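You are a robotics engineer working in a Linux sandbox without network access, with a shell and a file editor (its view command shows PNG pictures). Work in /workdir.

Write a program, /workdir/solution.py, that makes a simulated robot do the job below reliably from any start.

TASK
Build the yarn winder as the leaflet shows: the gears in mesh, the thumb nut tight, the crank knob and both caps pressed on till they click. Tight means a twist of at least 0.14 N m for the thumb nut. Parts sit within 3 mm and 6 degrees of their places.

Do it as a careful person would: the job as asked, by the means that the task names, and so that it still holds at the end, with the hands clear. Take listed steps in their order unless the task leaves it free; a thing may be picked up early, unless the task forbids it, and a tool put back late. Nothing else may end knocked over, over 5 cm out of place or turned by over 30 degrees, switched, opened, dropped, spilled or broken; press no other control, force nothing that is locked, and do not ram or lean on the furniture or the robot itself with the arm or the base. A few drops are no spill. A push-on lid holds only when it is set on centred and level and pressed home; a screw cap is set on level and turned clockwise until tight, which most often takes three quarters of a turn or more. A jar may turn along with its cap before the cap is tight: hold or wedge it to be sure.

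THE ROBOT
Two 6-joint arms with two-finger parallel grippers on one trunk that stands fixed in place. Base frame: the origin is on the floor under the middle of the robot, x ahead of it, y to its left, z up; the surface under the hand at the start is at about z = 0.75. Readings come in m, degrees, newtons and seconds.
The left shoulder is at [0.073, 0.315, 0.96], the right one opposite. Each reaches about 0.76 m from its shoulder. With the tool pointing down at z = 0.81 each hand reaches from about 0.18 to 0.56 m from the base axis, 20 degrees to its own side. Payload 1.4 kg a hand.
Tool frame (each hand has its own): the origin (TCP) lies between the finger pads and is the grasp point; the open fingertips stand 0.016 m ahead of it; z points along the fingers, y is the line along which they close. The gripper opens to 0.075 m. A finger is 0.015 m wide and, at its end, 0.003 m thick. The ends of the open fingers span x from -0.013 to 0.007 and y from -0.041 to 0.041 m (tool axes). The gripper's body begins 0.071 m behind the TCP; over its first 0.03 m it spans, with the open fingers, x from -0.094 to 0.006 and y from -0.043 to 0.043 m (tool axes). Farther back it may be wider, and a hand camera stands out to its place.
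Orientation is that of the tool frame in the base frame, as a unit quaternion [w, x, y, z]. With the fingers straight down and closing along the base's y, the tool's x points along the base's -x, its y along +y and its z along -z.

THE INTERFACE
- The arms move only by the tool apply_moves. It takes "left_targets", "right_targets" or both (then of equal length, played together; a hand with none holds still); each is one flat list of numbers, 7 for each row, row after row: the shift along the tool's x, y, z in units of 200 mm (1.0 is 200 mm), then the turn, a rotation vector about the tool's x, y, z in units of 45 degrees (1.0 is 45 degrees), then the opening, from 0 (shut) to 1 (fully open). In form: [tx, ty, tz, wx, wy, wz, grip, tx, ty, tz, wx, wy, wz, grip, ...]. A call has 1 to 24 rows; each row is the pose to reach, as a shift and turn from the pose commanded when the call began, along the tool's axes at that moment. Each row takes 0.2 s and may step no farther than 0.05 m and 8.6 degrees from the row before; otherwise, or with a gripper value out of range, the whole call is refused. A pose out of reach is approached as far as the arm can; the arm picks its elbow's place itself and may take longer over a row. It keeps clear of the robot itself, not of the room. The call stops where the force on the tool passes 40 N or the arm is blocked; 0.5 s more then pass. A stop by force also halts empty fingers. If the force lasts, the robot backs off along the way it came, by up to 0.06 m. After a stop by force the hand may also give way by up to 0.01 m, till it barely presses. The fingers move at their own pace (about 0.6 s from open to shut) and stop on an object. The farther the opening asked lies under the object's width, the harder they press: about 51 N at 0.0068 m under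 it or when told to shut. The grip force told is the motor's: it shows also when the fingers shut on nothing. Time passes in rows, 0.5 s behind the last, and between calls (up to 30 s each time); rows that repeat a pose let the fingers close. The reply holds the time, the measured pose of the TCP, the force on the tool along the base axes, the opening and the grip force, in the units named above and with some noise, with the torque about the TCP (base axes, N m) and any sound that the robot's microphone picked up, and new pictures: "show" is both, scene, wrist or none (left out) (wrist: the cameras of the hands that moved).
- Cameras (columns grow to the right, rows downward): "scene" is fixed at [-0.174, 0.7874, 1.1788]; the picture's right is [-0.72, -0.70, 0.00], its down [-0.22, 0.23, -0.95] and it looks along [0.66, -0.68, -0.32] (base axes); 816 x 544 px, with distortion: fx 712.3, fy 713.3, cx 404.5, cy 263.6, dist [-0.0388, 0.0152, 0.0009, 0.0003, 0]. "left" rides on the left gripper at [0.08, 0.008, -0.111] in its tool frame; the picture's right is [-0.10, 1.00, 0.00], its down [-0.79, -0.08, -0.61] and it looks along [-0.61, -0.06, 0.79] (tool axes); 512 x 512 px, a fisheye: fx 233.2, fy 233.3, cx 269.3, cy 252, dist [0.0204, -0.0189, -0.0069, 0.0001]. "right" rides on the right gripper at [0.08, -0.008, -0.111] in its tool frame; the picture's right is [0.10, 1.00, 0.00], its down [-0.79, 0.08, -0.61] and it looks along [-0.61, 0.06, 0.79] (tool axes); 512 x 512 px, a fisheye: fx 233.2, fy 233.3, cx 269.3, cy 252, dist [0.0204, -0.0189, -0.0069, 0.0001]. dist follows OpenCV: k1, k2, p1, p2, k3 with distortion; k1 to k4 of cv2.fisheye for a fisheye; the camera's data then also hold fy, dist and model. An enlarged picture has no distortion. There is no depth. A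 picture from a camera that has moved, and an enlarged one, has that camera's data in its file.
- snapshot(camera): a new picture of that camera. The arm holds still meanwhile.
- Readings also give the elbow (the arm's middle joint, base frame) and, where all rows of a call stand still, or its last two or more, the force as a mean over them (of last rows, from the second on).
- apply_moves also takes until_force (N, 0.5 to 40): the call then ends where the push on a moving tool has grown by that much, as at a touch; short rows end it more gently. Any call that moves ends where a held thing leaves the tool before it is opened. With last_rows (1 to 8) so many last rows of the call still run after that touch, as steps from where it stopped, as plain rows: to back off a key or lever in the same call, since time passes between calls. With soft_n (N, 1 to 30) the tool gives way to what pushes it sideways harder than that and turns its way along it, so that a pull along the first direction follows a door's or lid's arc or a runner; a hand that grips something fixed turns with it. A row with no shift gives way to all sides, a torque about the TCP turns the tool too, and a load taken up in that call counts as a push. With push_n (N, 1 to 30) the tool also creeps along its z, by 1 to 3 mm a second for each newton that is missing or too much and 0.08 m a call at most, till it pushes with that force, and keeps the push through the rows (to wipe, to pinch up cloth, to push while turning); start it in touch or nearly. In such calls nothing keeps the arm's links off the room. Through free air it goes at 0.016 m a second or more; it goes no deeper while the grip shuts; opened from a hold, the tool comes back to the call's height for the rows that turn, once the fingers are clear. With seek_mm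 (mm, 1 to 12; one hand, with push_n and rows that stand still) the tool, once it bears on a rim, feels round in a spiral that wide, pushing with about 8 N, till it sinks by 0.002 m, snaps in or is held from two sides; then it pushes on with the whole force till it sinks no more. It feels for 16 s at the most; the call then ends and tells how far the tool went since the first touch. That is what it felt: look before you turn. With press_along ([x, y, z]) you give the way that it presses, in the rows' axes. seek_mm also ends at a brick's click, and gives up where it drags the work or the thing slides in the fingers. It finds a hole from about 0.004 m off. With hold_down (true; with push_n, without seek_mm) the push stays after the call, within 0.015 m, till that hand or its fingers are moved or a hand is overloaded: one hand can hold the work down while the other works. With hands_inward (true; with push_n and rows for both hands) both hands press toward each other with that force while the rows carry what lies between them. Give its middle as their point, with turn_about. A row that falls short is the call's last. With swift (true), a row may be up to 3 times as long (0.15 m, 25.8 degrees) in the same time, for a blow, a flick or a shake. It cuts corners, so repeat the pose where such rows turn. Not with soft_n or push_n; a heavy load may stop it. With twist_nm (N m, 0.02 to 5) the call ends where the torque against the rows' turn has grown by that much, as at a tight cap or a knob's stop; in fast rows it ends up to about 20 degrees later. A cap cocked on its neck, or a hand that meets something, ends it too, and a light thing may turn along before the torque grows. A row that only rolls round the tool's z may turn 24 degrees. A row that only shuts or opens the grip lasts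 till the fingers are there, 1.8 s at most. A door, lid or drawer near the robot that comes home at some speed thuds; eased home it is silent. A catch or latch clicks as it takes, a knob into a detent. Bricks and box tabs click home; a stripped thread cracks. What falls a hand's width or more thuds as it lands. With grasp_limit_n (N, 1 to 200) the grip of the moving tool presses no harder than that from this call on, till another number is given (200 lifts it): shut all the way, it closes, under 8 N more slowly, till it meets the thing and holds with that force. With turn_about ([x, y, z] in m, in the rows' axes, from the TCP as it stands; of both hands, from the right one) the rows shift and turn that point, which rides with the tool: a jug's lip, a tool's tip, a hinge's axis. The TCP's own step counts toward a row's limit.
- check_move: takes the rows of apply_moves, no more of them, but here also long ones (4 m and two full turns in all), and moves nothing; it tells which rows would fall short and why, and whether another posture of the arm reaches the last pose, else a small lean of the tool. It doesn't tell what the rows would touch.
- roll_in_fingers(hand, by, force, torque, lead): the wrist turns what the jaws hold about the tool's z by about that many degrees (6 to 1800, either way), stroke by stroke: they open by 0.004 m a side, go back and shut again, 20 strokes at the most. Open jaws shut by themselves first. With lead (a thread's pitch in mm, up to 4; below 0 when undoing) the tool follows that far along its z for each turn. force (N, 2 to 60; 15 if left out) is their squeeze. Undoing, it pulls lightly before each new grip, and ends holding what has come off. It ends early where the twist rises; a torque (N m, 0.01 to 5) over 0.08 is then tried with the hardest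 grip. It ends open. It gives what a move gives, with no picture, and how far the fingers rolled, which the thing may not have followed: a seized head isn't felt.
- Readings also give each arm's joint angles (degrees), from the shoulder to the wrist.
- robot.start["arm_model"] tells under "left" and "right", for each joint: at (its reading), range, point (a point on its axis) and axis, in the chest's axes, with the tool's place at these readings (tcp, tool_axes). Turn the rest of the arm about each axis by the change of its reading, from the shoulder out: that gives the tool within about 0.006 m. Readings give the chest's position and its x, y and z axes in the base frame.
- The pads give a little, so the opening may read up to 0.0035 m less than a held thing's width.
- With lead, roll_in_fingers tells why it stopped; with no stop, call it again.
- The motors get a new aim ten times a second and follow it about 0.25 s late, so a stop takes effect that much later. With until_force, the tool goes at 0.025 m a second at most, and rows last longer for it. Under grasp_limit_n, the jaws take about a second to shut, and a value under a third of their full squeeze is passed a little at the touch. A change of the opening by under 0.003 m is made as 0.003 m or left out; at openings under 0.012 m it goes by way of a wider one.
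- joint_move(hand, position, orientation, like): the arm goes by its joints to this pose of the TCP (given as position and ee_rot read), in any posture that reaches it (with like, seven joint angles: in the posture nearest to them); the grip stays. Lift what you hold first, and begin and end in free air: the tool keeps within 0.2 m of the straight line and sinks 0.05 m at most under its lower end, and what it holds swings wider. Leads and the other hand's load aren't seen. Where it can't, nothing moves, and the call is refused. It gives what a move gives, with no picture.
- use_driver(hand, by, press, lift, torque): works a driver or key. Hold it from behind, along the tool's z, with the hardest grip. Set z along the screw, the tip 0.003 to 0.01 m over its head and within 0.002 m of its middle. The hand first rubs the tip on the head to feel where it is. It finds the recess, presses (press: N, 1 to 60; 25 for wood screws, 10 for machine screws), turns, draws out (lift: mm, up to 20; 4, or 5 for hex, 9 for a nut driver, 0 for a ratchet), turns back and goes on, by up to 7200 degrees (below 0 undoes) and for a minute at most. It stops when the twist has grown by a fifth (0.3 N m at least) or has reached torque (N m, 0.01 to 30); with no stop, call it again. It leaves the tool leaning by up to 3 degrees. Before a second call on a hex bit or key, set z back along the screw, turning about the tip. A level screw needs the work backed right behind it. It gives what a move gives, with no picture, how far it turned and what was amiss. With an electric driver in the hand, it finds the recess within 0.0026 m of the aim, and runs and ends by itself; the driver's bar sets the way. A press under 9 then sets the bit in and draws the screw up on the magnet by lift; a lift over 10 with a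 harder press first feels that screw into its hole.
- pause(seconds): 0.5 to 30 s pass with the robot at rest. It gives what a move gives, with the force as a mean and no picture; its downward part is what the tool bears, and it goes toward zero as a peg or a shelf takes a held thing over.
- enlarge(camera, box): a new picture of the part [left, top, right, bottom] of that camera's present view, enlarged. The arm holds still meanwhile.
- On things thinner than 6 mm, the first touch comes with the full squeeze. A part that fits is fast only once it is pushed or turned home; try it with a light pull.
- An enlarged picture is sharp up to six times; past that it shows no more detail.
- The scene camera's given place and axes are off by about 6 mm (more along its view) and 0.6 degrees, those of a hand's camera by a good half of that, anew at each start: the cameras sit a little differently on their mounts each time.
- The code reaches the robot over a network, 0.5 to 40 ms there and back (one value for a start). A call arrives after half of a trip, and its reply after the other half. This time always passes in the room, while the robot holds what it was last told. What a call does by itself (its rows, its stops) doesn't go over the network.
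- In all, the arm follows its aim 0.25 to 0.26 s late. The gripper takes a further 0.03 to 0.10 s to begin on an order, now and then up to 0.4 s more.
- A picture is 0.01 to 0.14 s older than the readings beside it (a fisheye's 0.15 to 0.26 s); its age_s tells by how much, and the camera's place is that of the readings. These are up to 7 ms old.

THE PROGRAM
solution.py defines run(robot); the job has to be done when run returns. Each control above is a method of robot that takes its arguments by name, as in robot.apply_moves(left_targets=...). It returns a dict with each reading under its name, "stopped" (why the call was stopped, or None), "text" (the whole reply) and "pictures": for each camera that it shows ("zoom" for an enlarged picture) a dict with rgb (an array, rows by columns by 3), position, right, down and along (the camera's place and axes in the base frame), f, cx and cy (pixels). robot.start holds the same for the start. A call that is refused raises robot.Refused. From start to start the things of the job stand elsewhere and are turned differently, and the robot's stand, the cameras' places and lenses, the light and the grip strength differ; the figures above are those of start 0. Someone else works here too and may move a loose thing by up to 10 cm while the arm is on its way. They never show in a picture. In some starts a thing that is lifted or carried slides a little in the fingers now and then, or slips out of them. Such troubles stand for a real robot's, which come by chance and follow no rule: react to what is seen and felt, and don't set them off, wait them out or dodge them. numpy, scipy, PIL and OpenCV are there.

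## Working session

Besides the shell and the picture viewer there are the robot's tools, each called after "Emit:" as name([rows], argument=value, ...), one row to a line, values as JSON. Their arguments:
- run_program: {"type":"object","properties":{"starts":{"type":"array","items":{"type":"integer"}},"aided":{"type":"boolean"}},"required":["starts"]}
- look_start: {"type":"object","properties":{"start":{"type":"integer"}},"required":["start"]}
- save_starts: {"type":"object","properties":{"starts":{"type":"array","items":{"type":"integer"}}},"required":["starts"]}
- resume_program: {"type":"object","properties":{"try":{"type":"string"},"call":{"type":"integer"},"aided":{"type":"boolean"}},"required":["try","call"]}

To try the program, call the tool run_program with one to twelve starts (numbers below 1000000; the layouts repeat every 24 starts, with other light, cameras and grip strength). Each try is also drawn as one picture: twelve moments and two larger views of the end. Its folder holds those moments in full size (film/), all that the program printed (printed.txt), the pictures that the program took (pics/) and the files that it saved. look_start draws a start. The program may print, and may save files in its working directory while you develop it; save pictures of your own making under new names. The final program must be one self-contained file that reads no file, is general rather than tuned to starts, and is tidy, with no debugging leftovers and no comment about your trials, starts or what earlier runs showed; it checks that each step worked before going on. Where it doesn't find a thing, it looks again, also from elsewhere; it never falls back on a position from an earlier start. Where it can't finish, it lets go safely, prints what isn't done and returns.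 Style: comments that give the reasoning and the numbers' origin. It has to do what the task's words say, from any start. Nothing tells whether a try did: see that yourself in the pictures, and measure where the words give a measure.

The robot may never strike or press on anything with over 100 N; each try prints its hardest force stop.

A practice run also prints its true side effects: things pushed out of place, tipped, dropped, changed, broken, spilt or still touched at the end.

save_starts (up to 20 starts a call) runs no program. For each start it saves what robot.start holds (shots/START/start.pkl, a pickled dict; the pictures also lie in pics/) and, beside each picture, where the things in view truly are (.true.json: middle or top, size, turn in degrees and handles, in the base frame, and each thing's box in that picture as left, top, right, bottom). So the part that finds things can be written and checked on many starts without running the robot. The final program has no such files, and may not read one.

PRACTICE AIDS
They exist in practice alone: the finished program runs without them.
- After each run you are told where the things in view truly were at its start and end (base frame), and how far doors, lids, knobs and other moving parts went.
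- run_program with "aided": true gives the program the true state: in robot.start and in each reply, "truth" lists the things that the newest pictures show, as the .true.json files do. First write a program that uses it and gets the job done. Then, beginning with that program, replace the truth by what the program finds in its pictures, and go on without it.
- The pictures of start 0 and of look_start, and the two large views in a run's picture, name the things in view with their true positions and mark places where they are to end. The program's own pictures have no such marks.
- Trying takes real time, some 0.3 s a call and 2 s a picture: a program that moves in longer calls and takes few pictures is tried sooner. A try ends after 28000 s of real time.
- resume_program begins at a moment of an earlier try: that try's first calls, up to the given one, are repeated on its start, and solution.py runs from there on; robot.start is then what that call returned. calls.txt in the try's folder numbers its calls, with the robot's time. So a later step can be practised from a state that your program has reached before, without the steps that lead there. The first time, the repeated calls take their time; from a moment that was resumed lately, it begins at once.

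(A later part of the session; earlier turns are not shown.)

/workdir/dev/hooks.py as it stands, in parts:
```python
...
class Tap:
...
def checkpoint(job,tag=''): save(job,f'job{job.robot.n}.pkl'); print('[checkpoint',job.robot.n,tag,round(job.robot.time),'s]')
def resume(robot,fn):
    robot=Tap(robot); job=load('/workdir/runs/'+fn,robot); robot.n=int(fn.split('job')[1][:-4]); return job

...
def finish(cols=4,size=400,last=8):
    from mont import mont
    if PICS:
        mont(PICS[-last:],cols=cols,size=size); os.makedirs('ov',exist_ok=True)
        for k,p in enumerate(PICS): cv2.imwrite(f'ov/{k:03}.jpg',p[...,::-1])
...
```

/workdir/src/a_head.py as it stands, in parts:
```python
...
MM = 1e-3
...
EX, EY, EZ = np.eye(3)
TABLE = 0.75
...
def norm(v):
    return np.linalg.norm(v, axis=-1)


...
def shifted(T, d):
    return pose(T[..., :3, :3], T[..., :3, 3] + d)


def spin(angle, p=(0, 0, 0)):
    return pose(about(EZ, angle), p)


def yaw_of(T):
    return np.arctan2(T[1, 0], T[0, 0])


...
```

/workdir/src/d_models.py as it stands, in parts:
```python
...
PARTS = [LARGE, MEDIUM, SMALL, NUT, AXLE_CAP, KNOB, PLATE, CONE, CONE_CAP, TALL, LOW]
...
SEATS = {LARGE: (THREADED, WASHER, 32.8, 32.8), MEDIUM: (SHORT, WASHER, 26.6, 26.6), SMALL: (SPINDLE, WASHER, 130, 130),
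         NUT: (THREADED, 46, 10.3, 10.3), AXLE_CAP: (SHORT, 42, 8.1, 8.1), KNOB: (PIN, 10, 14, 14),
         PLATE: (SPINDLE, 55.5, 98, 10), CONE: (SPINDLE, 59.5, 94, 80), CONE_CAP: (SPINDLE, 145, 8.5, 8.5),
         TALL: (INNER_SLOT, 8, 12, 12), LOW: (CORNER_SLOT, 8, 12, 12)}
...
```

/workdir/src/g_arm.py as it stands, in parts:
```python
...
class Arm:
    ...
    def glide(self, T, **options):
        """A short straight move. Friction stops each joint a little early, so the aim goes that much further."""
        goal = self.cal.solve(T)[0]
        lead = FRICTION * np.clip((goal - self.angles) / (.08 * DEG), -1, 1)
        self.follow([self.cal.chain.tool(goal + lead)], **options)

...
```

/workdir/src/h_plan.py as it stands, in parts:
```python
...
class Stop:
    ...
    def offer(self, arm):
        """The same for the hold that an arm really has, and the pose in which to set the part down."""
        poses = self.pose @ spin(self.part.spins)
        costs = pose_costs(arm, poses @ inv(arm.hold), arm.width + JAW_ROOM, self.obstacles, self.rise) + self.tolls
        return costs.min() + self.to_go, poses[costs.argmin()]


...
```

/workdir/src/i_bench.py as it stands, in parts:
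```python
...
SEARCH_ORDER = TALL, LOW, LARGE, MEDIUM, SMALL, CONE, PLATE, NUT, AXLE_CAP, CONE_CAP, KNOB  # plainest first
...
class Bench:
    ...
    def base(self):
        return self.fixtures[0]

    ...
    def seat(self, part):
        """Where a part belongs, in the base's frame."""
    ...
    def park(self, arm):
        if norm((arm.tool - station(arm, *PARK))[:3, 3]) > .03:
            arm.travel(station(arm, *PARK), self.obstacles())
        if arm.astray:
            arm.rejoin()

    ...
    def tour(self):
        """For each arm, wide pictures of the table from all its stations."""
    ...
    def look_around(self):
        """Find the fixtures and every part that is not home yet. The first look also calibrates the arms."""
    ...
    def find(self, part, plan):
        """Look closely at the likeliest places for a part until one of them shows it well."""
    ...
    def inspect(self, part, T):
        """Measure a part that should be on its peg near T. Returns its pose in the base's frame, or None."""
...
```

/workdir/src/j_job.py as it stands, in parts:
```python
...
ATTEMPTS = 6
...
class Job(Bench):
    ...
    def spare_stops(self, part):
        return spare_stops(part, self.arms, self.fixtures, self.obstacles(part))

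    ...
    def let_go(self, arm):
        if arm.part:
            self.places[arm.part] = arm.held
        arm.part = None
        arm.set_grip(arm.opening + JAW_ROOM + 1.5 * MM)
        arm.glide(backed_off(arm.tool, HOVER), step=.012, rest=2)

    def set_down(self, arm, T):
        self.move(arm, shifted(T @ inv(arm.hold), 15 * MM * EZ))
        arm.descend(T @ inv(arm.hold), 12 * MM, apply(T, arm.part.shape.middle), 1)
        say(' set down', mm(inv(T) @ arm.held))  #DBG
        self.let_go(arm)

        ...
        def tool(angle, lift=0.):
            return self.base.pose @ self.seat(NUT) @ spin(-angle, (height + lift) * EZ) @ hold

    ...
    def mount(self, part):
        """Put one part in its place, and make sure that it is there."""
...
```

```bash
cd /workdir && cat src/i_bench.py src/j_job.py
```

```text
# ---------------------------------------------------------------- knowing what is on the table

SURVEY = [  # for the left hand: x, y, z, heading, lean, sideways lean
    (.42, .42, .98, 15, 10, 0), (.48, .30, .97, 0, 25, 0), (.36, .24, .97, -10, 0, 20), (.36, .16, .97, -70, 10, 0),
    (.45, .06, .97, -30, 15, 0), (.40, .10, .97, 20, 15, 0), (.44, .16, .96, -20, 35, -15), (.33, .10, .97, -35, 5, 0),
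    (.29, .33, .97, 10, 0, 0)]
PARK = (.28, .47, 1., 30, 5, 0)
GAZE = np.array([.03, 0, .18])  # a point in the tool's frame that the camera sees well, clear of the fingers
SEARCH_ORDER = TALL, LOW, LARGE, MEDIUM, SMALL, CONE, PLATE, NUT, AXLE_CAP, CONE_CAP, KNOB  # plainest first


def station(arm, x, y, z, heading, lean, side):
    return pose(tool_axes(arm.side * heading * DEG, lean * DEG, arm.side * side * DEG), (x, arm.side * y, z))


def cube(middle, half):
    return middle + half * np.r_[np.eye(3), -np.eye(3)]


def level(T):
    """The pose turned upright by the least turn."""
    return pose(turn_onto(T[:3, 2], EZ) @ T[:3, :3], T[:3, 3])


class Bench:
    """The arms, and what their cameras have shown of the table."""

    def __init__(self, robot):
        self.robot = robot
        self.arms = [Arm(robot, name) for name in ('left', 'right')]
        self.fixtures, self.furniture = [], [(PLATFORM, pose())]
        self.places = {}   # where each loose part lies
        self.mounted = {}  # the parts that are home, in the base's frame

    @property
    def base(self):
        return self.fixtures[0]

    def obstacles(self, without=None):
        placed = {**self.places, **{part: self.base.pose @ T for part, T in self.mounted.items()}}
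        return ([(fixture.bulk, fixture.pose) for fixture in self.fixtures] + self.furniture
                + [(part.bulk, T) for part, T in placed.items() if part is not without])

    def blinds(self, without=None):
        """What may hide a part from a camera. The boards lie too low for that."""
        held = [(arm.part.bulk, arm.held) for arm in self.arms if arm.part not in (None, without)]
        return held + [(shape, T) for shape, T in self.obstacles(without) if shape is not BOARD_BULK]

    def assembly(self):
        """A model of the base with all that is on it."""
        def others(part):
            return [(other.bulk, T) for other, T in self.mounted.items() if other is not part]
        return Model(BASE, 'wood', others(None), [(part.shape, T, part.colour, others(part)) for part, T in self.mounted.items()])

    def seat(self, part):
        """Where a part belongs, in the base's frame."""
        at, height = SEATS[part][:2]
        T, mate = pose(p=np.r_[at, height] * MM), self.mounted.get(MATES.get(part))
        if part is KNOB:
            return mate @ T
        if part is PLATE:
            return T @ spin(yaw_of(mate))
        if mate is not None:  # gears in mesh: a tooth of one faces a gap of the other
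            toward = np.arctan2(*(T - mate)[1::-1, 3])
            return T @ spin(toward + np.pi + ((toward - yaw_of(mate)) / MATES[part].pitch - .5) * part.pitch)
        return T

    def park(self, arm):
        if norm((arm.tool - station(arm, *PARK))[:3, 3]) > .03:
            arm.travel(station(arm, *PARK), self.obstacles())
        if arm.astray:
            arm.rejoin()

    def move(self, arm, goal):
        """Bring a hand to a pose in free air, with the other one parked."""
        self.park(self.arms[arm.side > 0])
        arm.travel(backed_off(goal, 10 * MM), self.obstacles())
        arm.descend(goal, 10 * MM)

    def tour(self):
        """For each arm, wide pictures of the table from all its stations."""
        views = []
        for arm in self.arms:
            self.park(arm)
        for arm in self.arms:
            arm.grip, own, mounts = 0, [], []
            for where in SURVEY:
                arm.descend(station(arm, *where), 10 * MM, step=.035)
                own.append(arm.snapshot())
                mounts.append(untwist(inv(arm.read) @ own[-1].told))
            arm.grip = .4
            arm.follow([station(arm, *PARK)], .035, rest=3)
            if not self.fixtures:
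                arm.cal.mount = arm.cal.eye = twist(np.mean(mounts, 0))
                arm.white = np.median([unit(table_colour(view)) for view in own], 0)
            for view in own:
                view.white = arm.white
            views.append(own)
        return views

    def visit(self, spot, count):
        """Bring a hand to that many poses from which its camera sees the spot, each from another side."""
        turns = tool_axes(np.arange(-105, 106, 15)[:, None] * DEG, np.arange(-20, 46, 13) * DEG).reshape(-1, 3, 3)
        tools, obstacles, options = pose(turns, spot - turns @ GAZE), self.obstacles(), []
        for arm in self.arms:
            eyes = (tools @ arm.cal.eye)[:, :3, 3]
            hidden = sum(shape.crossed(apply(inv(T), eyes), apply(inv(T), spot))[0] for shape, T in obstacles)
            costs = pose_costs(arm, tools, 0, obstacles, 10 * MM) + 3 * hidden
            options.append((np.sort(costs)[:30].clip(0, 20).mean() + 2 * norm(arm.tool[:3, 3] - spot), arm, eyes - spot, costs))
        _, arm, rays, costs = min(options, key=lambda option: option[0])
        arm.grip = 0
        for _ in range(count if costs.min() < np.inf else 0):
            best = costs.argmin()
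            self.move(arm, tools[best])
            yield arm
            costs += 5 * ramp(angle_between(rays, rays[best]), 45 * DEG, 0)

    def close_ups(self, spot, part):
        return [arm.enlarge(cube(spot, part.shape.radius + 12 * MM)) for arm in self.visit(spot, 3)]

    def look_around(self):
        """Find the fixtures and every part that is not home yet. The first look also calibrates the arms."""
        left, right = self.tour()
        views = left + right
        if self.fixtures:
            self.find_fixtures_again(views)
        else:
            fixtures, share = calibrate(self.arms, (left, right))
            say('calibrated', share)  #DBG
            if share < .78:  # about 0.9 unless something was moved meanwhile
                raise Trouble('the pictures of the table do not agree')
            for arm in self.arms:
                arm.measure_eye()
            self.fixtures = fixtures
        holder = find_holder(views, self.fixtures[2])
        self.furniture = [(PLATFORM, pose()), (LEAFLET, find_leaflet(views)), (HOLDER_BULK, holder)]
        self.places = {part: holder @ T for part, T in HOLDER_SLOTS.items() if part not in self.mounted}
        plan = Plan(views, self.fixtures, self.blinds())
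        for part in SEARCH_ORDER:
            if part not in self.mounted:
                self.find(part, plan)

    def find_fixtures_again(self, views):
        for fixture, side in zip(self.fixtures, (0, 1, -1)):
            model = Model(BOARD, 'wood') if side else self.assembly()
            old = spin(yaw_of(fixture.pose), (*fixture.pose[:2, 3], TABLE))
            new = find_slab(views, 'board' if side else 'beech', fixture.bulk, side)[0]
            new = new @ spin(np.pi * (new[:3, 0] @ old[:3, 0] < 0))
            fits = [model.fit(T, views, within((5, 5, .01), (.001, .001, 2))) for T in (old, new)]
            say(' fixture', [(mm(inv(old) @ T)[[0, 1, 5]], round(q, 2)) for T, q in fits])  #DBG
            fixture.pose = max(fits, key=lambda found: found[1])[0]

    def find(self, part, plan):
        """Look closely at the likeliest places for a part until one of them shows it well."""
        T, share = self.places.pop(part, None), 0
        others = self.blinds()
        if T is not None:  # a guide, which should stand in its holder
            self.places[part] = T
            views = self.close_ups(apply(T, part.shape.middle), part)
            T = part.model.fit(T, views, within((1.5, 1.5, 1), 1), others)[0]
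            share = agreement_each(part.model, T, views, others)
            del self.places[part]
        for spot in plan.spots(part, [(shape, S) for shape, S in others if shape is not BASE_BULK]):
            views = self.close_ups(spot, part) if share < .6 else []
            if views:
                T, share = max((T, share), recognise(part, spot, views, self.fixtures, others), key=lambda found: found[1])
        say('found', part.name, share, judge(self, part, T))  #DBG
        if share > .4:
            self.places[part] = T

    def sight_base(self, arm, spot):
        """Measure the base around a spot given in its frame, and return the two pictures. The arm's error
        differs from pose to pose by some millimetres, so only what is seen from one pose fits together."""
        spot, below = apply(self.base.pose, [spot, (*spot[:2], DECK * MM)])
        views = [arm.enlarge(cube(spot, .035)), arm.enlarge(cube(below, .1))]
        prior = shifted(level(self.base.pose), (TABLE - self.base.pose[2, 3]) * EZ)
        others = [(part.bulk, T) for part, T in self.places.items()] + [(arm.part.bulk, arm.held) for arm in self.arms if arm.part]
        T, share = self.assembly().fit(prior, views, within((3, 3, 1.5), (.15, .15, 1)), others, pose(p=below))
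        say(' base', (apply(T @ inv(self.base.pose), spot) - spot) * 1e3, rotvec(T[:3, :3] @ prior[:3, :3].T) / DEG, share); shot(views[0], BASE, T)  #DBG
        if share < .45:
            raise Trouble('the base is not where it was')
        self.base.pose = T
        return views

    def inspect(self, part, T):
        """Measure a part that should be on its peg near T. Returns its pose in the base's frame, or None."""
        views, frames = [], []
        for arm in self.visit(apply(self.base.pose @ T, part.shape.middle), 2):
            views.append(self.sight_base(arm, apply(T, part.shape.middle))[int(part.shape.radius > .035)])
            frames.append(self.base.pose)
        for view, frame in zip(views, frames):
            view.pose = self.base.pose @ inv(frame) @ view.pose
        others, fits = self.blinds(part), []
        for lift in (0, 5 * MM, 10 * MM):
            start = self.base.pose @ pose(T[:3, :3], self.seat(part)[:3, 3] + lift * EZ)
            fits.append(fit_spin(part, start, views, within((.6, .6, 2), (1, 1, max(1, part.pitch / DEG / 5))), others))
        seen, share = max(fits, key=lambda found: found[1])
        say(' inspected', part.name, mm(inv(self.base.pose @ self.seat(part)) @ seen), [round(f[1], 2) for f in fits]); shot(views[0], part.shape, seen)  #DBG
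        return inv(self.base.pose) @ seen if share > .4 else None
# ---------------------------------------------------------------- the job

ATTEMPTS = 6
THREAD = 1.25 * MM  # the pitch of M8


class Job(Bench):

    def seat_stop(self, part):
        T, tolls = self.base.pose @ self.seat(part), 0.
        if part is SMALL:  # only whole teeth keep it in mesh
            tolls = np.where(abs(wrap(part.spins, part.pitch)) < 1e-6, 0, np.inf)
        if part is LARGE:  # its pin should end where an arm can put the knob on, and away from the spindle
            pins = apply(T @ spin(part.spins), np.r_[PIN, 0] * MM)
            reach = np.min([norm((pins - arm.cal.chain.foot)[:, :2]) for arm in self.arms], 0)
            tolls = 15 * (reach - max(reach.min(), .48)).clip(0) + .3 * (1 + np.cos(part.spins))
        return Stop(part, T, self.arms, self.obstacles(part), tolls, (SEATS[part][2] + 18) * MM, to_go=0)

    def spare_stops(self, part):
        return spare_stops(part, self.arms, self.fixtures, self.obstacles(part))

    def sight_held(self, arm, spread):
        """Measure how the part sits in the fingers."""
        part = arm.part
        view = arm.enlarge(apply(arm.held, part.bulk.hull))
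        tool = view.pose @ inv(arm.cal.eye)
        T, share = part.model.fit(tool @ arm.hold, [view], spread, frame=tool @ pose(p=PAD))
        say(' held', mm(inv(tool @ pose(p=PAD)) @ T @ inv(arm.hold) @ pose(p=PAD)), share); shot(view, part.shape, T)  #DBG
        if share < .3:
            raise Trouble('the %s has shifted in the fingers' % part.name)
        arm.hold = inv(tool) @ T

    def grasp(self, part, costs):
        """Take a part by the cheapest hold, after a last look from just above it."""
        side, grip, lean, heading = np.unravel_index(costs.argmin(), costs.shape)
        if costs.min() == np.inf:
            raise Trouble('neither arm can handle the %s as it lies' % part.name)
        arm, hold, width, T = self.arms[side], part.holds[grip, lean, heading], part.widths[grip], self.places[part]
        say('grasp', part.name, arm.name, grip, LEANS[lean] / DEG, costs.min())  #DBG
        arm.grip = (width + JAW_ROOM) / GRIP_MAX
        self.move(arm, backed_off(T @ hold, HOVER))
        view = arm.enlarge(apply(T, part.bulk.hull))
        seen, share = part.model.fit(T, [view], within(2.5, (1, 1, 3)), self.blinds(part))
        say(' lies', mm(inv(T) @ seen), share); shot(view, part.shape, seen)  #DBG
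        if share < .35:
            raise Trouble('the %s is not where it was' % part.name)
        arm.arrive(seen @ hold, 1.2 * MM, HOVER)
        arm.set_grip(0)
        say(' gripped', (arm.tool - seen @ hold)[:3, 3] * 1e3, arm.opening * 1e3, width * 1e3)  #DBG
        if not -4.5 * MM < arm.opening - width < 2 * MM:  # the pads give by up to 3.5 mm
            raise Trouble('the fingers have missed the %s' % part.name)
        # Closing turns the part square to the pads and moves it to the middle between them.
        local, centre = inv(arm.tool) @ seen, apply(hold, PAD)
        turn = turn_onto(local[:3, :3] @ hold[:3, 1], EY) @ local[:3, :3]
        arm.part, arm.width, arm.hold = part, width, pose(turn, apply(local, centre) * [1, 0, 1] - turn @ centre)
        del self.places[part]
        return arm

    def let_go(self, arm):
        if arm.part:
            self.places[arm.part] = arm.held
        arm.part = None
        arm.set_grip(arm.opening + JAW_ROOM + 1.5 * MM)
        arm.glide(backed_off(arm.tool, HOVER), step=.012, rest=2)

    def set_down(self, arm, T):
        self.move(arm, shifted(T @ inv(arm.hold), 15 * MM * EZ))
        arm.descend(T @ inv(arm.hold), 12 * MM, apply(T, arm.part.shape.middle), 1)
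        say(' set down', mm(inv(T) @ arm.held))  #DBG
        self.let_go(arm)

    def fetch(self, part):
        """Take a part by a hold with which it can be put on. Where no such hold is to be had, set it down
        in between: turned, or where the other arm reaches it. Returns the arm and the seat to aim for."""
        for _ in range(5):
            start, seat = Stop(part, self.places[part], self.arms, self.obstacles(part)), self.seat_stop(part)
            costs, stops = route(part, start, seat, lambda: self.spare_stops(part))
            arm = self.grasp(part, costs)
            arm.glide(shifted(arm.tool, HOVER * EZ), step=.012, rest=2)
            self.sight_held(arm, within((2, .7, 2), (1.5, 4, 1.5)))
            cost, T, stop = min(((*stop.offer(arm), stop) for stop in stops), key=lambda offer: offer[0])
            if cost == np.inf:
                raise Trouble('the %s sits badly in the fingers' % part.name)
            if stop is seat:
                return arm, inv(self.base.pose) @ T
            say(' via', T[:3, 3], T[:3, 2], cost)  #DBG
            self.set_down(arm, T)
        raise Trouble('the %s cannot be turned the right way' % part.name)

    def line_up(self, arm, seat, height):
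        """Hover the part that high over its seat, and measure both from there. Returns the seat."""
        part, mate = arm.part, MATES.get(arm.part)
        for _ in range(3):
            goal = self.base.pose @ seat @ pose(p=height * EZ) @ inv(arm.hold)
            if norm((arm.tool - goal)[:2, 3]) > .02:
                self.move(arm, goal)
            else:
                arm.descend(goal, 9 * MM)
            self.sight_held(arm, within((2, .5, 2), (1, 4, 1)))
            views = self.sight_base(arm, seat[:3, 3] + (height - 10 * MM) * EZ)
            if mate:  # it may have turned since it was put on
                T, share = mate.model.fit(self.base.pose @ self.mounted[mate], views, within(.4, (.3, .3, mate.pitch / DEG / 6)), self.blinds(mate))
                say(' mate', mm(inv(self.base.pose @ self.mounted[mate]) @ T), share)  #DBG
                if share > .45:
                    self.mounted[mate] = spin(yaw_of(inv(self.base.pose) @ T), self.mounted[mate][:3, 3])
            # Of the turns in which it fits, take the one nearest to how it hangs.
            seat, repeat = self.seat(part), part.pitch if part is SMALL else part.period
            hangs = yaw_of(inv(self.base.pose @ seat) @ arm.held)
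            seat = seat @ spin(hangs - wrap(hangs, repeat) if part in (MEDIUM, SMALL, PLATE, TALL, LOW) else hangs)
            off = untwist(inv(self.base.pose @ seat @ pose(p=height * EZ)) @ arm.held)
            if norm(off[:3]) < 5 * MM and norm(off[3:]) < 3 * DEG:
                break
        return self.base.pose @ seat

    def peck(self, arm, seat, entry):
        """Dab the part on its peg, each time at the likeliest spot that is left, until it sinks."""
        over = seat @ pose(p=(entry - 1 * MM) * EZ)
        cells = grid((-.005, .0051), (-.005, .0051), .25 * MM, 0)
        # The camera judges distance less well than direction.
        along = unit((arm.tool @ arm.cal.eye - seat)[:3, 3] * [1, 1, 0])
        belief = (1 + ((cells @ along / 1.1e-3) ** 2 + (cells @ np.cross(along, EZ) / .6e-3) ** 2) / 4) ** -3
        trim = np.zeros(3)
        for _ in range(14):
            spot = cells.reshape(-1, 3)[cv2.GaussianBlur(belief, (0, 0), 2).argmax()]
            arm.descend(shifted(over @ inv(arm.hold), spot + trim), 9 * MM, over[:3, 3], 2.5)
            off = (arm.held - over)[:3, 3]
            say('   peck along/side/z', np.array([off @ along, off @ np.cross(along, EZ), off[2] - .001]) * 1e3, said(arm))  #DBG
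            if off[2] < -1.3 * MM:
                return shifted(seat, spot)
            trim -= .8 * (off - spot) * [1, 1, 0]
            belief *= 1 - .9 * np.exp(-(norm((cells - off)[..., :2]) / .8e-3) ** 4)
        arm.glide(shifted(over @ inv(arm.hold), 10 * MM * EZ))
        raise Trouble('the %s does not find its peg' % arm.part.name)

    def lower(self, arm, seat, height, force):
        """Press the part toward that height over its seat. Returns how high it is then."""
        now = (arm.held - seat)[2, 3]
        heights = np.linspace(now, height, int(abs(now - height) / .01) + 2)[1:]
        arm.press(shifted(seat @ inv(arm.hold), np.outer(heights, EZ)), seat[:3, 3], force)
        say('   lower', height * 1e3, force, mm(inv(seat) @ arm.held), said(arm))  #DBG
        return (arm.held - seat)[2, 3]

    def push_home(self, arm, seat):
        """Bring a part that is on its peg all the way down, and let go of it."""
        part, arm.clicked = arm.part, False
        if part in (MEDIUM, SMALL):  # if its teeth land on those of its mate, try it turned a little
            for turn in np.array([0, 1, -1, 2, -2, 3]) * part.pitch / 6:
                if self.lower(arm, seat @ spin(turn), 9 * MM, 2.5) < 7 * MM:
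                    break
                self.lower(arm, seat @ spin(turn), 14 * MM, 0)
            seat = seat @ spin(turn)
        if part is NUT:
            self.lower(arm, seat, 7 * MM, 4)
        else:
            for force in range(3, 40 if part in CLICKING else 20, 4):
                height = self.lower(arm, seat, 0, force)
                if arm.clicked if part in CLICKING else height < 1.5 * MM:
                    break
        self.lower(arm, seat, max((arm.held - seat)[2, 3], 0), 0)
        self.let_go(arm)
        if part in CLICKING and not arm.clicked:
            raise Trouble('the %s has not clicked' % part.name)

    def plan_stroke(self):
        """The arm and the hold that can turn the nut furthest in one go, its first heading and its sweep."""
        headings, best = np.arange(0, 360, 10) * DEG, (-np.inf,)
        seat, obstacles = self.base.pose @ self.seat(NUT), self.obstacles(NUT)
        for arm, lean in itertools.product(self.arms, np.arange(-20, 71, 10) * DEG):
            hold = pose(tool_axes(0, lean), 9.5 * MM * EZ) @ pose(p=-PAD)
            costs = pose_costs(arm, seat @ spin(headings) @ hold, NUT.widths[0] + JAW_ROOM, obstacles, HOVER)
            for first, steps in itertools.product(range(36), (3, 6, 9, 12, 15)):
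                worth = 2.5 * np.log(steps) - costs[first - np.arange(steps + 1)].max()
                if worth > best[0]:
                    best = worth, arm, spin(headings[first]) @ hold, steps * 10 * DEG
        if best[0] == -np.inf:
            raise Trouble('neither arm can turn the thumb nut')
        return best[1:]

    def screw(self):
        """Turn the nut down in strokes until it is tight.

        The wrist's springs serve as a torque wrench: turning freely, the tool trails its aim by about
        0.6 degrees, and each further degree is 0.175 N m. Near the end each step leads by only 4 degrees,
        which limits the twist to 0.6 N m; a lag of 2.5 degrees is twice the twist that is asked for."""
        arm, hold, sweep = self.plan_stroke()
        say('screw', arm.name, np.arccos(-hold[2, 2]) / DEG, sweep / DEG)  #DBG
        height = (inv(self.base.pose) @ self.places[NUT] - self.seat(NUT))[2, 3]
        turned, lowest, lag = 0, height, 0

        def tool(angle, lift=0.):
            return self.base.pose @ self.seat(NUT) @ spin(-angle, (height + lift) * EZ) @ hold

        arm.grip = (NUT.widths[0] + JAW_ROOM) / GRIP_MAX
        self.move(arm, tool(0, HOVER))
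        for stroke in itertools.count():
            arm.descend(tool(0, 0 if stroke else 12 * MM), 5 * MM)
            if stroke % 3 == 0:  # the base creeps a little with each stroke
                views = self.sight_base(arm, self.seat(NUT)[:3, 3] + 10 * MM * EZ)
                seat = self.base.pose @ self.seat(NUT)
                T, share = fit_spin(NUT, shifted(seat, height * EZ), views[:1], within((.4, .4, 1.2), (1, 1, 6)), self.blinds(NUT))
                say('  nut', stroke, turned / DEG, height * 1e3, mm(inv(seat) @ T), share, lag / DEG); shot(views[0], NUT.shape, T)  #DBG
                self.places[NUT], height = T, (T - seat)[2, 3]
                if height < lowest - .7 * MM:
                    turned, lowest = 0, height
                if share < .3 or turned > 3 * 360 * DEG:
                    self.let_go(arm)
                    raise Trouble('the thumb nut does not go down')
                arm.arrive(tool(0), 1.2 * MM, 5 * MM if stroke else 12 * MM)
            arm.set_grip(0)
            axis, angle, stalls = (self.base.pose @ self.seat(NUT))[:3, 3], 0, 0
            while angle < sweep - 3 * DEG and stalls < 2:
                step = 4 if lag > 1.3 * DEG or height < .6 * MM else 15 if height < 2.5 * MM else 30
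                aim = min(angle + step * DEG, sweep + 1 * DEG)
                arm.press(tool(np.linspace(angle, aim, 5)[1:]), axis, 5)
                lag = yaw_of(arm.tool @ inv(tool(aim)))
                if height < 1.5 * MM: say('     ', aim / DEG, lag / DEG, said(arm))  #DBG
                angle, stalls = aim - lag, stalls + 1 if lag > 2.5 * DEG else 0
            turned += angle
            height = max(height - THREAD * angle / (2 * np.pi), 0)
            arm.press(tool(angle), axis, 0)
            if stalls == 2:
                return self.let_go(arm)
            arm.set_grip(NUT.widths[0] + JAW_ROOM)
            arm.follow(arm.motors(tool(np.linspace(angle, 0, 20), 4 * MM)))

    def mount(self, part):
        """Put one part in its place, and make sure that it is there."""
        if part not in self.places:
            raise Trouble('the %s is nowhere to be seen' % part.name)
        seat = self.base.pose @ self.seat(part)
        if not on_peg(self.places[part], seat, SEATS[part][3] * MM):
            arm, seat = self.fetch(part)
            for height in dict.fromkeys(SEATS[part][2:]):
                lined_up = self.line_up(arm, seat, (height + 8) * MM)
                seat = inv(self.base.pose) @ lined_up
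            self.push_home(arm, self.peck(arm, lined_up, height * MM))
        elif part is not NUT:  # left there by an attempt that did not get it home
            arm = self.grasp(part, Stop(part, self.places[part], self.arms, self.obstacles(part)).costs + own_costs(part))
            self.push_home(arm, spin(yaw_of(arm.held), (*arm.held[:2, 3], seat[2, 3])))
        if part is NUT:
            self.screw()
        T = self.inspect(part, level(inv(self.base.pose) @ self.places[part]))
        if T is None or abs((T - self.seat(part))[2, 3]) > 2 * MM:
            raise Trouble('the %s is not in its place' % part.name)
        del self.places[part]
        self.mounted[part] = spin(yaw_of(T), self.seat(part)[:3, 3])


def on_peg(T, seat, entry):
    off = (T - seat)[:3, 3]
    return norm(off[:2]) < 4 * MM and off[2] < entry - 1 * MM and T[2, 2] > .95
```

```bash
cd /workdir && cat dev/hooks.py dev/build.py dev/env.py dev/tplan.py dev/p1.py dev/truth.py dev/mont.py dev/tfind.py
```

```text
import sys,pickle,time,os,glob; sys.path.insert(0,'/workdir/dev')
np.set_printoptions(precision=2,suppress=True,linewidth=200)
class Tap:
    "counts calls, keeps the newest truth"
    def __init__(s,robot): s.r=robot; s.start=robot.start; s.Refused=robot.Refused; s.n=0; s.truth={}; s.keep(robot.start); s.t0=time.time(); s.time=0
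    def keep(s,r):
        s.time=r.get('time',getattr(s,'time',0))
        t=r.get('truth') or []
        if isinstance(t,dict): t=[x for v in t.values() for x in (v['things'] if isinstance(v,dict) else v if isinstance(v,list) else [])]
        for x in t: s.truth[x['name']]=x
    def __getattr__(s,k):
        f=getattr(s.r,k)
        def g(**kw):
            r=f(**kw); s.n+=1; s.keep(r); return r
        return g
def gauge(job,d):
    "true frame -> my frame"
    A=np.array([f.pose[:2,3] for f in job.fixtures[:3]]); B=np.array([d[k]['centre'][:2] for k in('yarn winder base','gear board','cone board')])
    a=(A-A.mean(0))@[1,1j]; b=(B-B.mean(0))@[1,1j]
    return inv(pose(p=np.r_[B.mean(0),0])@spin(np.angle((b*a.conj()).sum()))@pose(p=-np.r_[A.mean(0),0]))
class Pk(pickle.Pickler):
    def persistent_id(s,o):
        if isinstance(o,Tap): return 'robot'
        if isinstance(o,Part): return o.name
        if isinstance(o,Shape):
            for k,v in globals().items():
                if v is o and k.isupper(): return k
            for p in PARTS:
                if p.shape is o: return p.name+':shape'
                if p.bulk is o: return p.name+':bulk'
    def reducer_override(s,o):
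        if isinstance(o,View): return (_view,({k:v for k,v in o.__dict__.items() if k not in('fields','colour')},))
        if type(o).__name__ in('Job','Bench','Arm','Fixture','Calibration','Chain','Shape') : return (_make,(type(o).__name__,),o.__dict__)
        if o is _view or o is _make: return (_glob,(o.__name__,))
        return NotImplemented
def _view(d):
    v=View.__new__(View); v.__dict__.update(d); v.prepare(); return v
def _make(k): return globals()[k].__new__(globals()[k])
import devglob; devglob.G=globals(); _glob=devglob.glob_
def save(o,fn): Pk(open(fn,'wb')).dump(o)
def load(fn,robot=None):
    u=pickle.Unpickler(open(fn,'rb'))
    def pl(k):
        if k=='robot': return robot
        if k in globals(): return globals()[k]
        n,_,a=k.partition(':'); p=[p for p in PARTS if p.name==n][0]; return getattr(p,a) if a else p
    u.persistent_load=pl; return u.load()
def mm(T): return np.r_[T[:3,3]*1e3,rotvec(T[:3,:3])/DEG]
def checkpoint(job,tag=''): save(job,f'job{job.robot.n}.pkl'); print('[checkpoint',job.robot.n,tag,round(job.robot.time),'s]')
def resume(robot,fn):
    robot=Tap(robot); job=load('/workdir/runs/'+fn,robot); robot.n=int(fn.split('job')[1][:-4]); return job

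PICS=[]
def say(*a): print(*[round(float(x),2) if isinstance(x,(float,np.floating)) else x for x in a])
def said(arm): return ' | '.join(l for l in arm.reply['text'].split('\n') if not l.startswith(('left','right','chest','time')))
def draw(view,items,scale=2,gamma=.7,others=(),im=None,col=None):
    if im is None: im=cv2.resize((255*(view.rgb/255.)**gamma).astype(np.uint8),None,fx=scale,fy=scale,interpolation=cv2.INTER_CUBIC)
    for sh,T in items:
        m=Edges(view,sh,T,others)
        for p,o in zip(m.u,m.outline): cv2.circle(im,tuple(int(x) for x in np.round((p+.5)*scale-.5)),1,col or ((0,255,0) if o else (0,255,255)),-1)
    return im
def shot(view,shape,T):
    im=draw(view,[(shape,T)],1)[::-1,::-1]; PICS.append(cv2.resize(im,(400,400),interpolation=cv2.INTER_AREA))
def finish(cols=4,size=400,last=8):
    from mont import mont
    if PICS:
        mont(PICS[-last:],cols=cols,size=size); os.makedirs('ov',exist_ok=True)
        for k,p in enumerate(PICS): cv2.imwrite(f'ov/{k:03}.jpg',p[...,::-1])
def judge(job,part,T):
    d=getattr(job.robot,'truth',{})
    if T is None or part.name not in d or 'gear board' not in d or 'cone board' not in d: return ''
    t=d[part.name]; c=apply(gauge(job,d),t['centre']); return f"err {norm(apply(T,part.shape.middle)-c+[0,0,.001])*1e3:.1f} tilt {np.arccos(T[2,2])/DEG:.0f}/{t['tilt']}"
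import glob,sys
def source(): return '\n\n'.join(open(f).read() for f in sorted(glob.glob('/workdir/src/*.py')))
if __name__=='__main__':
    s=source()
    if len(sys.argv)>1 and sys.argv[1]!='final': s+='\n\nexec(open("/workdir/dev/hooks.py").read())\n'+open(sys.argv[1]).read()
    else: s=''.join(l for l in s.splitlines(True) if not l.rstrip().endswith('#DBG'))
    open('/workdir/solution.py','w').write(s); print(len(s.splitlines()),'lines')
import sys,glob,pickle,time; sys.path.insert(0,'/workdir/dev')
for _f in sorted(glob.glob('/workdir/src/*.py')): exec(compile(open(_f).read(),_f,'exec'))
from mont import mont
from truth import truth
np.set_printoptions(precision=4,suppress=True,linewidth=160)
def readpose(r,h):
    w,x,y,z=r[h+'_ee_rot']; return pose(Rotation.from_quat([x,y,z,w]).as_matrix(),r[h+'_position'])
exec(open('/workdir/dev/hooks.py').read())
import json
from PIL import Image
def runview(run,k,arm,opening):
    f=sorted(glob.glob(f'/workdir/runs/{run}/pics/*.png'))[k]; d=json.load(open(f[:-3]+'json')); d['rgb']=np.array(Image.open(f).convert('RGB')); arm.opening=opening
    return arm.view(d)
exec(open('/workdir/dev/env.py').read())
from multiprocessing import Pool
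cv2.setNumThreads(1); say=lambda *a:None
def world(n):
    f=f'/workdir/dev/w{n}.pkl'
    if os.path.exists(f): return load(f)
    job,Z,d,L=load(glob.glob(f'/workdir/runs/02[45]_start{n}/look.pkl')[0]); views=list(job.stations); G=gauge(job,d); job.__dict__.pop('base',0)
    H=find_holder(views,job.fixtures[2]); job.furniture=[(PLATFORM,pose()),(LEAFLET,L),(HOLDER_BULK,H)]; job.places={p:H@T for p,T in HOLDER_SLOTS.items()}
    for p in SEARCH_ORDER[2:]: job.places[p]=recognise(p,apply(G,d[p.name]['centre']),Z[p.name],job.fixtures,job.blinds())[0]
    job.stations=None
    for a in job.arms: a.wide=None; a.reply=None
    save(job,f); return job
def one(n):
    job=world(n); out=[]; t0=time.time()
    for p in PARTS:
        txt=p.name.split()[p in(NUT,KNOB,PLATE,CONE)]+('cap' if p in(CONE_CAP,) else '')
        for k in range(5):
            start,seat=Stop(p,job.places[p],job.arms,job.obstacles(p)),job.seat_stop(p)
            costs,stops=route(p,start,seat,lambda:job.spare_stops(p))
            if costs.min()==np.inf: txt+=f' FAIL(pick {(start.costs+own_costs(p)).min():.1f} seat {(seat.putting()+own_costs(p)).min():.1f} spots {len(stops)-1})'; T=job.base.pose@job.seat(p); break
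            i=np.unravel_index(costs.argmin(),costs.shape); arm=job.arms[i[0]]; arm.hold=inv(p.holds[i[1:]]); arm.width=p.widths[i[1]]
            c,T,stop=min(((*s.offer(arm),s) for s in stops),key=lambda o:o[0])
            txt+=f' {arm.name[0]}{LEANS[i[2]]/DEG:.0f}:{start.costs[i]:.1f}/{c-stop.to_go:.1f}'
            if stop is seat: break
            txt+='^' if T[2,2]>.5 else '_'; job.places[p]=T
        if p is NUT:
            try: a,h,sw=job.plan_stroke(); txt+=f' [{a.name[0]}{np.arccos(-h[2,2])/DEG:.0f} {sw/DEG:.0f}]'
            except Trouble: txt+=' NOSTROKE'
        del job.places[p]; job.mounted[p]=inv(job.base.pose)@T; out.append(txt)
    print(n,f'({time.time()-t0:.0f}s)','; '.join(out),flush=True)
if __name__=='__main__':
    with Pool(2) as P: P.map(one,[int(a) for a in sys.argv[1:]] or [0,1,2,4,5,6,9,10,11,15,17,22,23],1)
def run(robot):
    robot=Tap(robot); job=Job(robot); q=job.survey(); d=robot.truth; G=gauge(job,d); views=list(job.stations); Z={}
    L=find_leaflet(views); job.furniture.append((LEAFLET,L)); rng=np.random.default_rng(0)
    for p in PARTS:
        t=d.get(p.name)
        if t: Z[p.name]=job.close_ups(apply(G,t['centre'])+rng.normal(size=3)*.002,p.shape.radius+.012,job.obstacles())
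    save((job,Z,d,L),'look.pkl'); print(round(q,2),len(Z),robot.n,round(robot.time),round(time.time()-robot.t0))
import json,numpy as np
def truth(s):
    d={}
    for c in ['scene','left','right']:
        for t in json.load(open(f'/workdir/shots/{s%24}/pics/000_{c}.true.json'))['things']: d[t['name']]=t
    return d
from PIL import Image, ImageDraw
import numpy as np
def mont(ims,fn='/workdir/m0.png',cols=4,size=400,labels=None,gamma=1.0):
    rows=(len(ims)+cols-1)//cols
    M=Image.new('RGB',(cols*size,rows*size))
    for i,a in enumerate(ims):
        if isinstance(a,str): a=np.array(Image.open(a).convert('RGB'))
        if gamma!=1: a=(255*(a/255.)**gamma).astype(np.uint8)
        im=Image.fromarray(a); s=size/max(im.size); im=im.resize((int(im.size[0]*s),int(im.size[1]*s)),Image.LANCZOS)
        if labels: ImageDraw.Draw(im).text((3,3),str(labels[i]),fill=(255,255,0))
        M.paste(im,((i%cols)*size,(i//cols)*size))
    M.save(fn)
exec(open('/workdir/dev/env.py').read())
from multiprocessing import Pool
cv2.setNumThreads(1)
def look(n): return load(glob.glob(f'/workdir/runs/02[45]_start{n}/look.pkl')[0])
args=sys.argv[1:]; names=[a for a in args if not a.isdigit()]; ns=[int(a) for a in args if a.isdigit()] or [0,1,2,4,5,6,9,10,11,15,17,22,23]
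if len(ns)>3: say=lambda *a:None
def one(n):
    job,Z,d,L=look(n); t0=time.time(); G=gauge(job,d); views=list(job.stations)
    B=job.fixtures[2].pose
    H=max((B@spin(a)@pose(p=(.04,.095,0)) for a in(0,np.pi)),key=lambda T:Model(HOLDER,'beech').agreement(T,views))
    taken=[(LEAFLET,L),(HOLDER_BULK,H)]; fx=[(f.bulk,f.pose) for f in job.fixtures[:1]]
    for p,x in((TALL,-.03),(LOW,.03)): taken.append((p.bulk,H@pose(p=(x,0,.011))))
    plan=Plan(views,job.fixtures,taken+fx); out=[]
    for p in (LARGE,MEDIUM,SMALL,CONE,PLATE,NUT,AXLE_CAP,CONE_CAP,KNOB):
        t=d.get(p.name); sp=list(plan.spots(p,taken)); c=apply(G,t['centre'])
        rank=np.argmin([norm((s-c)[:2]) for s in sp]); es=norm((sp[rank]-c)[:2])*1e3
        if names and not any(a in p.name for a in names): taken.append((p.bulk,pose(p=c-p.shape.middle))); continue
        t1=time.time(); T,q=recognise(p,sp[rank] if es<25 else c,Z[p.name],job.fixtures,taken+fx); taken.append((p.bulk,T))
        e=norm((apply(T,p.shape.middle)-c+[0,0,.001]))*1e3; tl=np.arccos(T[2,2])/DEG
        ey=wrap(yaw_of(T)-(t['yaw']+30*(p in(SMALL,PLATE)))*DEG,p.period)/DEG if p.period and t['tilt']<15 else 0
        bad=e>3 or abs(tl-t['tilt'])>5 or q<.5 or rank or es>10 or abs(ey)>8
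        if bad: out.append(f"{p.name[:6]} {q:.2f}"+(f" [r{rank} s{es:.0f} e{e:.1f} tilt {tl:.0f}/{t['tilt']} y{ey:.0f}]" if bad else ''))
    for p in (TALL,LOW):
        T=H@HOLDER_SLOTS[p]; oth=[o for o in taken if o[0] is not p.bulk]; S=p.model.fit(T,Z[p.name],within((1.5,1.5,1),1.5),oth)[0]
        out.append(f"{p.name[:4]} {agreement_each(p.model,S,Z[p.name],oth):.2f} {mm(inv(T)@S).round(1)}")
    print(n,round(time.time()-t0),'; '.join(out),flush=True)
if __name__=='__main__':
    with Pool(2) as P: P.map(one,ns,1)
```

```bash
cd /workdir && cp -r src bak/src_c6 && python3 - <<'EOF'
import re
s=open('src/j_job.py').read()
s=s.replace('''        self.mounted[part] = spin(yaw_of(T), self.seat(part)[:3, 3])


def on_peg(T, seat, entry):
    off = (T - seat)[:3, 3]
    return norm(off[:2]) < 4 * MM and off[2] < entry - 1 * MM and T[2, 2] > .95
''','''        self.mounted[part] = spin(yaw_of(T), self.seat(part)[:3, 3])

    def on_peg(self, part, T):
        off = (T - self.base.pose @ self.seat(part))[:3, 3]
        return norm(off[:2]) < 4 * MM and off[2] < (SEATS[part][3] - 1) * MM and T[2, 2] > .95

    def free_hands(self):
        """Put down whatever a hand still holds, and take the hands out of the way."""
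        for arm in self.arms:
            part = arm.part
            if part and arm.opening > arm.width / 2 and not self.on_peg(part, arm.held):
                arm.glide(shifted(arm.tool, 15 * MM * EZ))
                offers = [stop.offer(arm) for stop in self.spare_stops(part)]
                cost, T = min(offers, key=lambda offer: offer[0], default=(np.inf, None))
                self.set_down(arm, T if cost < np.inf else self.plain_rest(arm))
            elif arm.tool[2, 3] < TABLE + .17:
                self.let_go(arm)
            arm.part = None
            self.park(arm)

    def build(self):
        """Mount the parts in the leaflet's order. After any mishap, look at the whole table anew."""
        for part in PARTS:
            for attempt in range(ATTEMPTS * (part not in self.mounted)):
                try:
                    if attempt or not self.fixtures:
                        self.free_hands()
                        self.look_around(part)
                    self.mount(part)
                    checkpoint(self, part.name)  #DBG
                    break
                except (Trouble, self.robot.Refused) as trouble:
                    print('While fitting the %s: %s.' % (part.name, trouble))
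                    if STRICT: raise  #DBG
            if part not in self.mounted:
                return
''')
s=s.replace('''        if not on_peg(self.places[part], seat, SEATS[part][3] * MM):''','''        if not self.on_peg(part, self.places[part]):''')
open('src/j_job.py','w').write(s)
s=open('src/i_bench.py').read()
s=s.replace('''    def look_around(self):
        """Find the fixtures and every part that is not home yet. The first look also calibrates the arms."""
        left, right = self.tour()
        views = left + right
        if self.fixtures:''','''    def look_around(self, current):
        """Find the fixtures and every part that is not home yet; the current one may be on its peg.
        The first look also calibrates the arms."""
        left, right = self.tour()
        views, again = left + right, bool(self.fixtures)
        if again:''')
s=s.replace('''        for part in SEARCH_ORDER:
            if part not in self.mounted:
                self.find(part, plan)
''','''        seated = self.inspect(current, self.seat(current)) if again else None
        if seated is not None:
            self.places[current] = self.base.pose @ seated
        for part in SEARCH_ORDER:
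            if part not in self.mounted and (part is not current or seated is None):
                self.find(part, plan)
''')
open('src/i_bench.py','w').write(s)
EOF
cat > dev/p1.py <<'EOF'
STRICT=True
RESUME=None
def run(robot):
    import traceback
    if RESUME: job=resume(robot,RESUME); robot=job.robot
    else: robot=Tap(robot); job=Job(robot)
    try:
        job.build(); job.free_hands()
    except Exception: print(traceback.format_exc()[-700:]); checkpoint(job,'crash')
    finish(); print('END',len(job.mounted),robot.n,round(robot.time),round(time.time()-robot.t0))
EOF
python3 dev/build.py dev/p1.py; grep -n "to_go" src/*.py
```

```text
1873 lines
src/h_plan.py:30:    def __init__(self, part, T, arms, obstacles, tolls=0., rise=HOVER, to_go=np.inf):
src/h_plan.py:33:        self.to_go = to_go  # the cost of the rest of the way from here
src/h_plan.py:39:        return np.min([np.roll(self.costs, -k, -1) + toll for k, toll in enumerate(self.tolls)], 0) + self.to_go
src/h_plan.py:45:        return costs.min() + self.to_go, poses[costs.argmin()]
src/h_plan.py:87:                stop.to_go = REGRASP + (stop.costs + holding).min()
src/j_job.py:17:        return Stop(part, T, self.arms, self.obstacles(part), tolls, (SEATS[part][2] + 18) * MM, to_go=0)
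```

```bash
cd /workdir && python3 - <<'EOF'
s=open('src/h_plan.py').read()
s=s.replace('''        """The same for the hold that an arm really has, and the pose in which to set the part down."""''','''        """The cost of setting the part down here by the hold that an arm really has, and its pose for that."""''')
s=s.replace("return costs.min() + self.to_go, poses[costs.argmin()]","return costs.min(), poses[costs.argmin()]")
open('src/h_plan.py','w').write(s)
s=open('src/j_job.py').read()
s=s.replace("key=lambda offer: offer[0])\n            if cost == np.inf:","key=lambda offer: offer[0] + offer[2].to_go)\n            if cost + stop.to_go == np.inf:")
open('src/j_job.py','w').write(s)
s=open('dev/tplan.py').read()
s=s.replace("key=lambda o:o[0])","key=lambda o:o[0]+o[2].to_go)").replace("{c-stop.to_go:.1f}","{c:.1f}")
open('dev/tplan.py','w').write(s)
EOF
python3 dev/build.py dev/p1.py
```

```text
1873 lines
```

Emit:
run_program(starts=[3], aided=true)

```text
start 3: the program ran to its end; ended at 415 s after 190 calls; force stops 0; side effects: none; picture: runs/026_start3/film.png
truly, at the start (base frame, m): yarn winder base middle [0.506, -0.036, 0.827], turned -53.0 degrees; large gear middle [0.567, 0.285, 0.77], turned -90.0 degrees; medium gear middle [0.493, 0.164, 0.767], turned -87.0 degrees; small gear middle [0.427, 0.173, 0.779], turned 89.0 degrees; yarn plate middle [0.439, -0.412, 0.766], turned 43.0 degrees; winding cone middle [0.592, -0.26, 0.8], turned -36.0 degrees; tall yarn guide middle [0.602, -0.326, 0.814], turned -90.0 degrees; short yarn guide middle [0.602, -0.386, 0.794], turned -90.0 degrees; thumb nut middle [0.419, 0.336, 0.765], turned 3.0 degrees; axle cap middle [0.439, 0.284, 0.764], turned -9.0 degrees;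 crank knob middle [0.393, 0.286, 0.768], turned 40.0 degrees; cone cap middle [0.55, -0.323, 0.764], turned -158.0 degrees; cone board middle [0.507, -0.316, 0.762], turned -90.0 degrees; gear board middle [0.505, 0.245, 0.754], turned -90.0 degrees
truly, at the end (base frame, m): yarn winder base middle [0.506, -0.036, 0.827], turned -53.0 degrees; large gear middle [0.502, 0.262, 0.77], turned -87.0 degrees; medium gear middle [0.493, 0.164, 0.767], turned -87.0 degrees; small gear middle [0.427, 0.173, 0.779], turned 89.0 degrees; yarn plate middle [0.439, -0.412, 0.766], turned 43.0 degrees; winding cone middle [0.592, -0.26, 0.8], turned -36.0 degrees; tall yarn guide middle [0.602, -0.326, 0.814], turned -90.0 degrees; short yarn guide middle [0.602, -0.386, 0.794], turned -90.0 degrees; thumb nut middle [0.419, 0.336, 0.765], turned 3.0 degrees; axle cap middle [0.439, 0.284, 0.764], turned -9.0 degrees; crank knob middle [0.394, 0.285, 0.767], turned -24.0 degrees; cone cap middle [0.55, -0.323, 0.764], turned -158.0 degrees; gear board middle [0.505, 0.245, 0.754], turned -90.0 degrees; cone board middle [0.507, -0.316, 0.762], turned -90.0 degrees; yarn winder leaflet middle [0.766, -0.096, 0.883], turned -88.0 degrees
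21 -0.06] 0.32 0.14 0
     winding cone [ 0.   -0.01  1.  ] 0.32 0.08 0
     winding cone [-0.91  0.41 -0.08] 0.28 0.11 0
     winding cone [0.01 0.01 1.  ] 0.27 0.02 0
     winding cone [ 0.6  -0.79 -0.07] 0.27 0.11 0
found winding cone 0.46 err 1.9 tilt 1/0
     yarn plate [-0.   -0.01  1.  ] 0.64 0.56 0
     yarn plate [-0.01 -0.   -1.  ] 0.61 0.43 0
     yarn plate [-0.   -0.01  1.  ] 0.55 0.59 0
     yarn plate [ 0.    0.09 -1.  ] 0.45 0.26 0
     yarn plate [ 0. -0. -1.] 0.27 0.1 0
     yarn plate [-0. -0. -1.] 0.26 0.11 0
     yarn plate [-0.23  0.23 -0.95] 0.25 0.09 0
     yarn plate [ 0.24 -0.26  0.93] 0.24 0.1 0
     yarn plate [-0.01 -0.   -1.  ] 0.24 0.19 0
     yarn plate [-0.31 -0.16 -0.94] 0.23 0.16 0
     yarn plate [0.26 0.14 0.96] 0.23 0.17 0
     yarn plate [-0.  0. -1.] 0.23 0.17 0
found yarn plate 0.59 err 2.1 tilt 1/0
     thumb nut [ 0.01 -0.    1.  ] 0.88 0.6 0
     thumb nut [ 0.01 -0.   -1.  ] 0.74 0.67 0
     thumb nut [-0.14  0.17  0.97] 0.7 0.51 0
     thumb nut [-0.03  0.02  1.  ] 0.7 0.61 0
found thumb nut 0.61 err 3.4 tilt 2/0
     axle cap [0.   0.01 1.  ] 0.89 0.87 0
     axle cap [-0.58  0.82  0.03] 0.52 0.43 -0.03
     axle cap [-0.83  0.55  0.07] 0.49 0.39 0
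     axle cap [-0.72 -0.69  0.06] 0.49 0.42 0
found axle cap 0.87 err 3.0 tilt 1/0
     cone cap [-0.01  0.02  1.  ] 0.82 0.73 0
     cone cap [ 0.   -0.01 -1.  ] 0.43 0.68 -0.45
     cone cap [-0.95 -0.31 -0.02] 0.32 0.18 0
     cone cap [-1.    0.05  0.03] 0.32 0.15 0
found cone cap 0.73 err 1.6 tilt 1/0
     crank knob [-0.76 -0.65  0.07] 1.09 0.66 0
     crank knob [-0.76 -0.65  0.07] 0.97 0.65 0
     crank knob [-0.76 -0.65  0.04] 0.96 0.6 0
     crank knob [-0.76 -0.64  0.05] 0.79 0.62 0
found crank knob 0.66 err 2.6 tilt 86/86
grasp large gear left 1 20.0 0.59
 lies [-1.77 -1.55  1.26 -0.02  0.15 -0.2 ] 0.3
While fitting the large gear: the large gear is not where it was.
Traceback (most recent call last):
  File "solution.py", line 1871, in run
    job.build(); job.free_hands()
    ~~~~~~~~~^^
  File "solution.py", line 1853, in build
    self.mount(part)
    ~~~~~~~~~~^^^^^^
  File "solution.py", line 1811, in mount
    arm, seat = self.fetch(part)
                ~~~~~~~~~~^^^^^^
  File "solution.py", line 1657, in fetch
    arm = self.grasp(part, costs)
  File "solution.py", line 1625, in grasp
    raise Trouble('the %s is not where it was' % part.name)
<run_path>.Trouble: the large gear is not where it was

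[checkpoint 190 crash 415 s]
END 0 190 415 381
```

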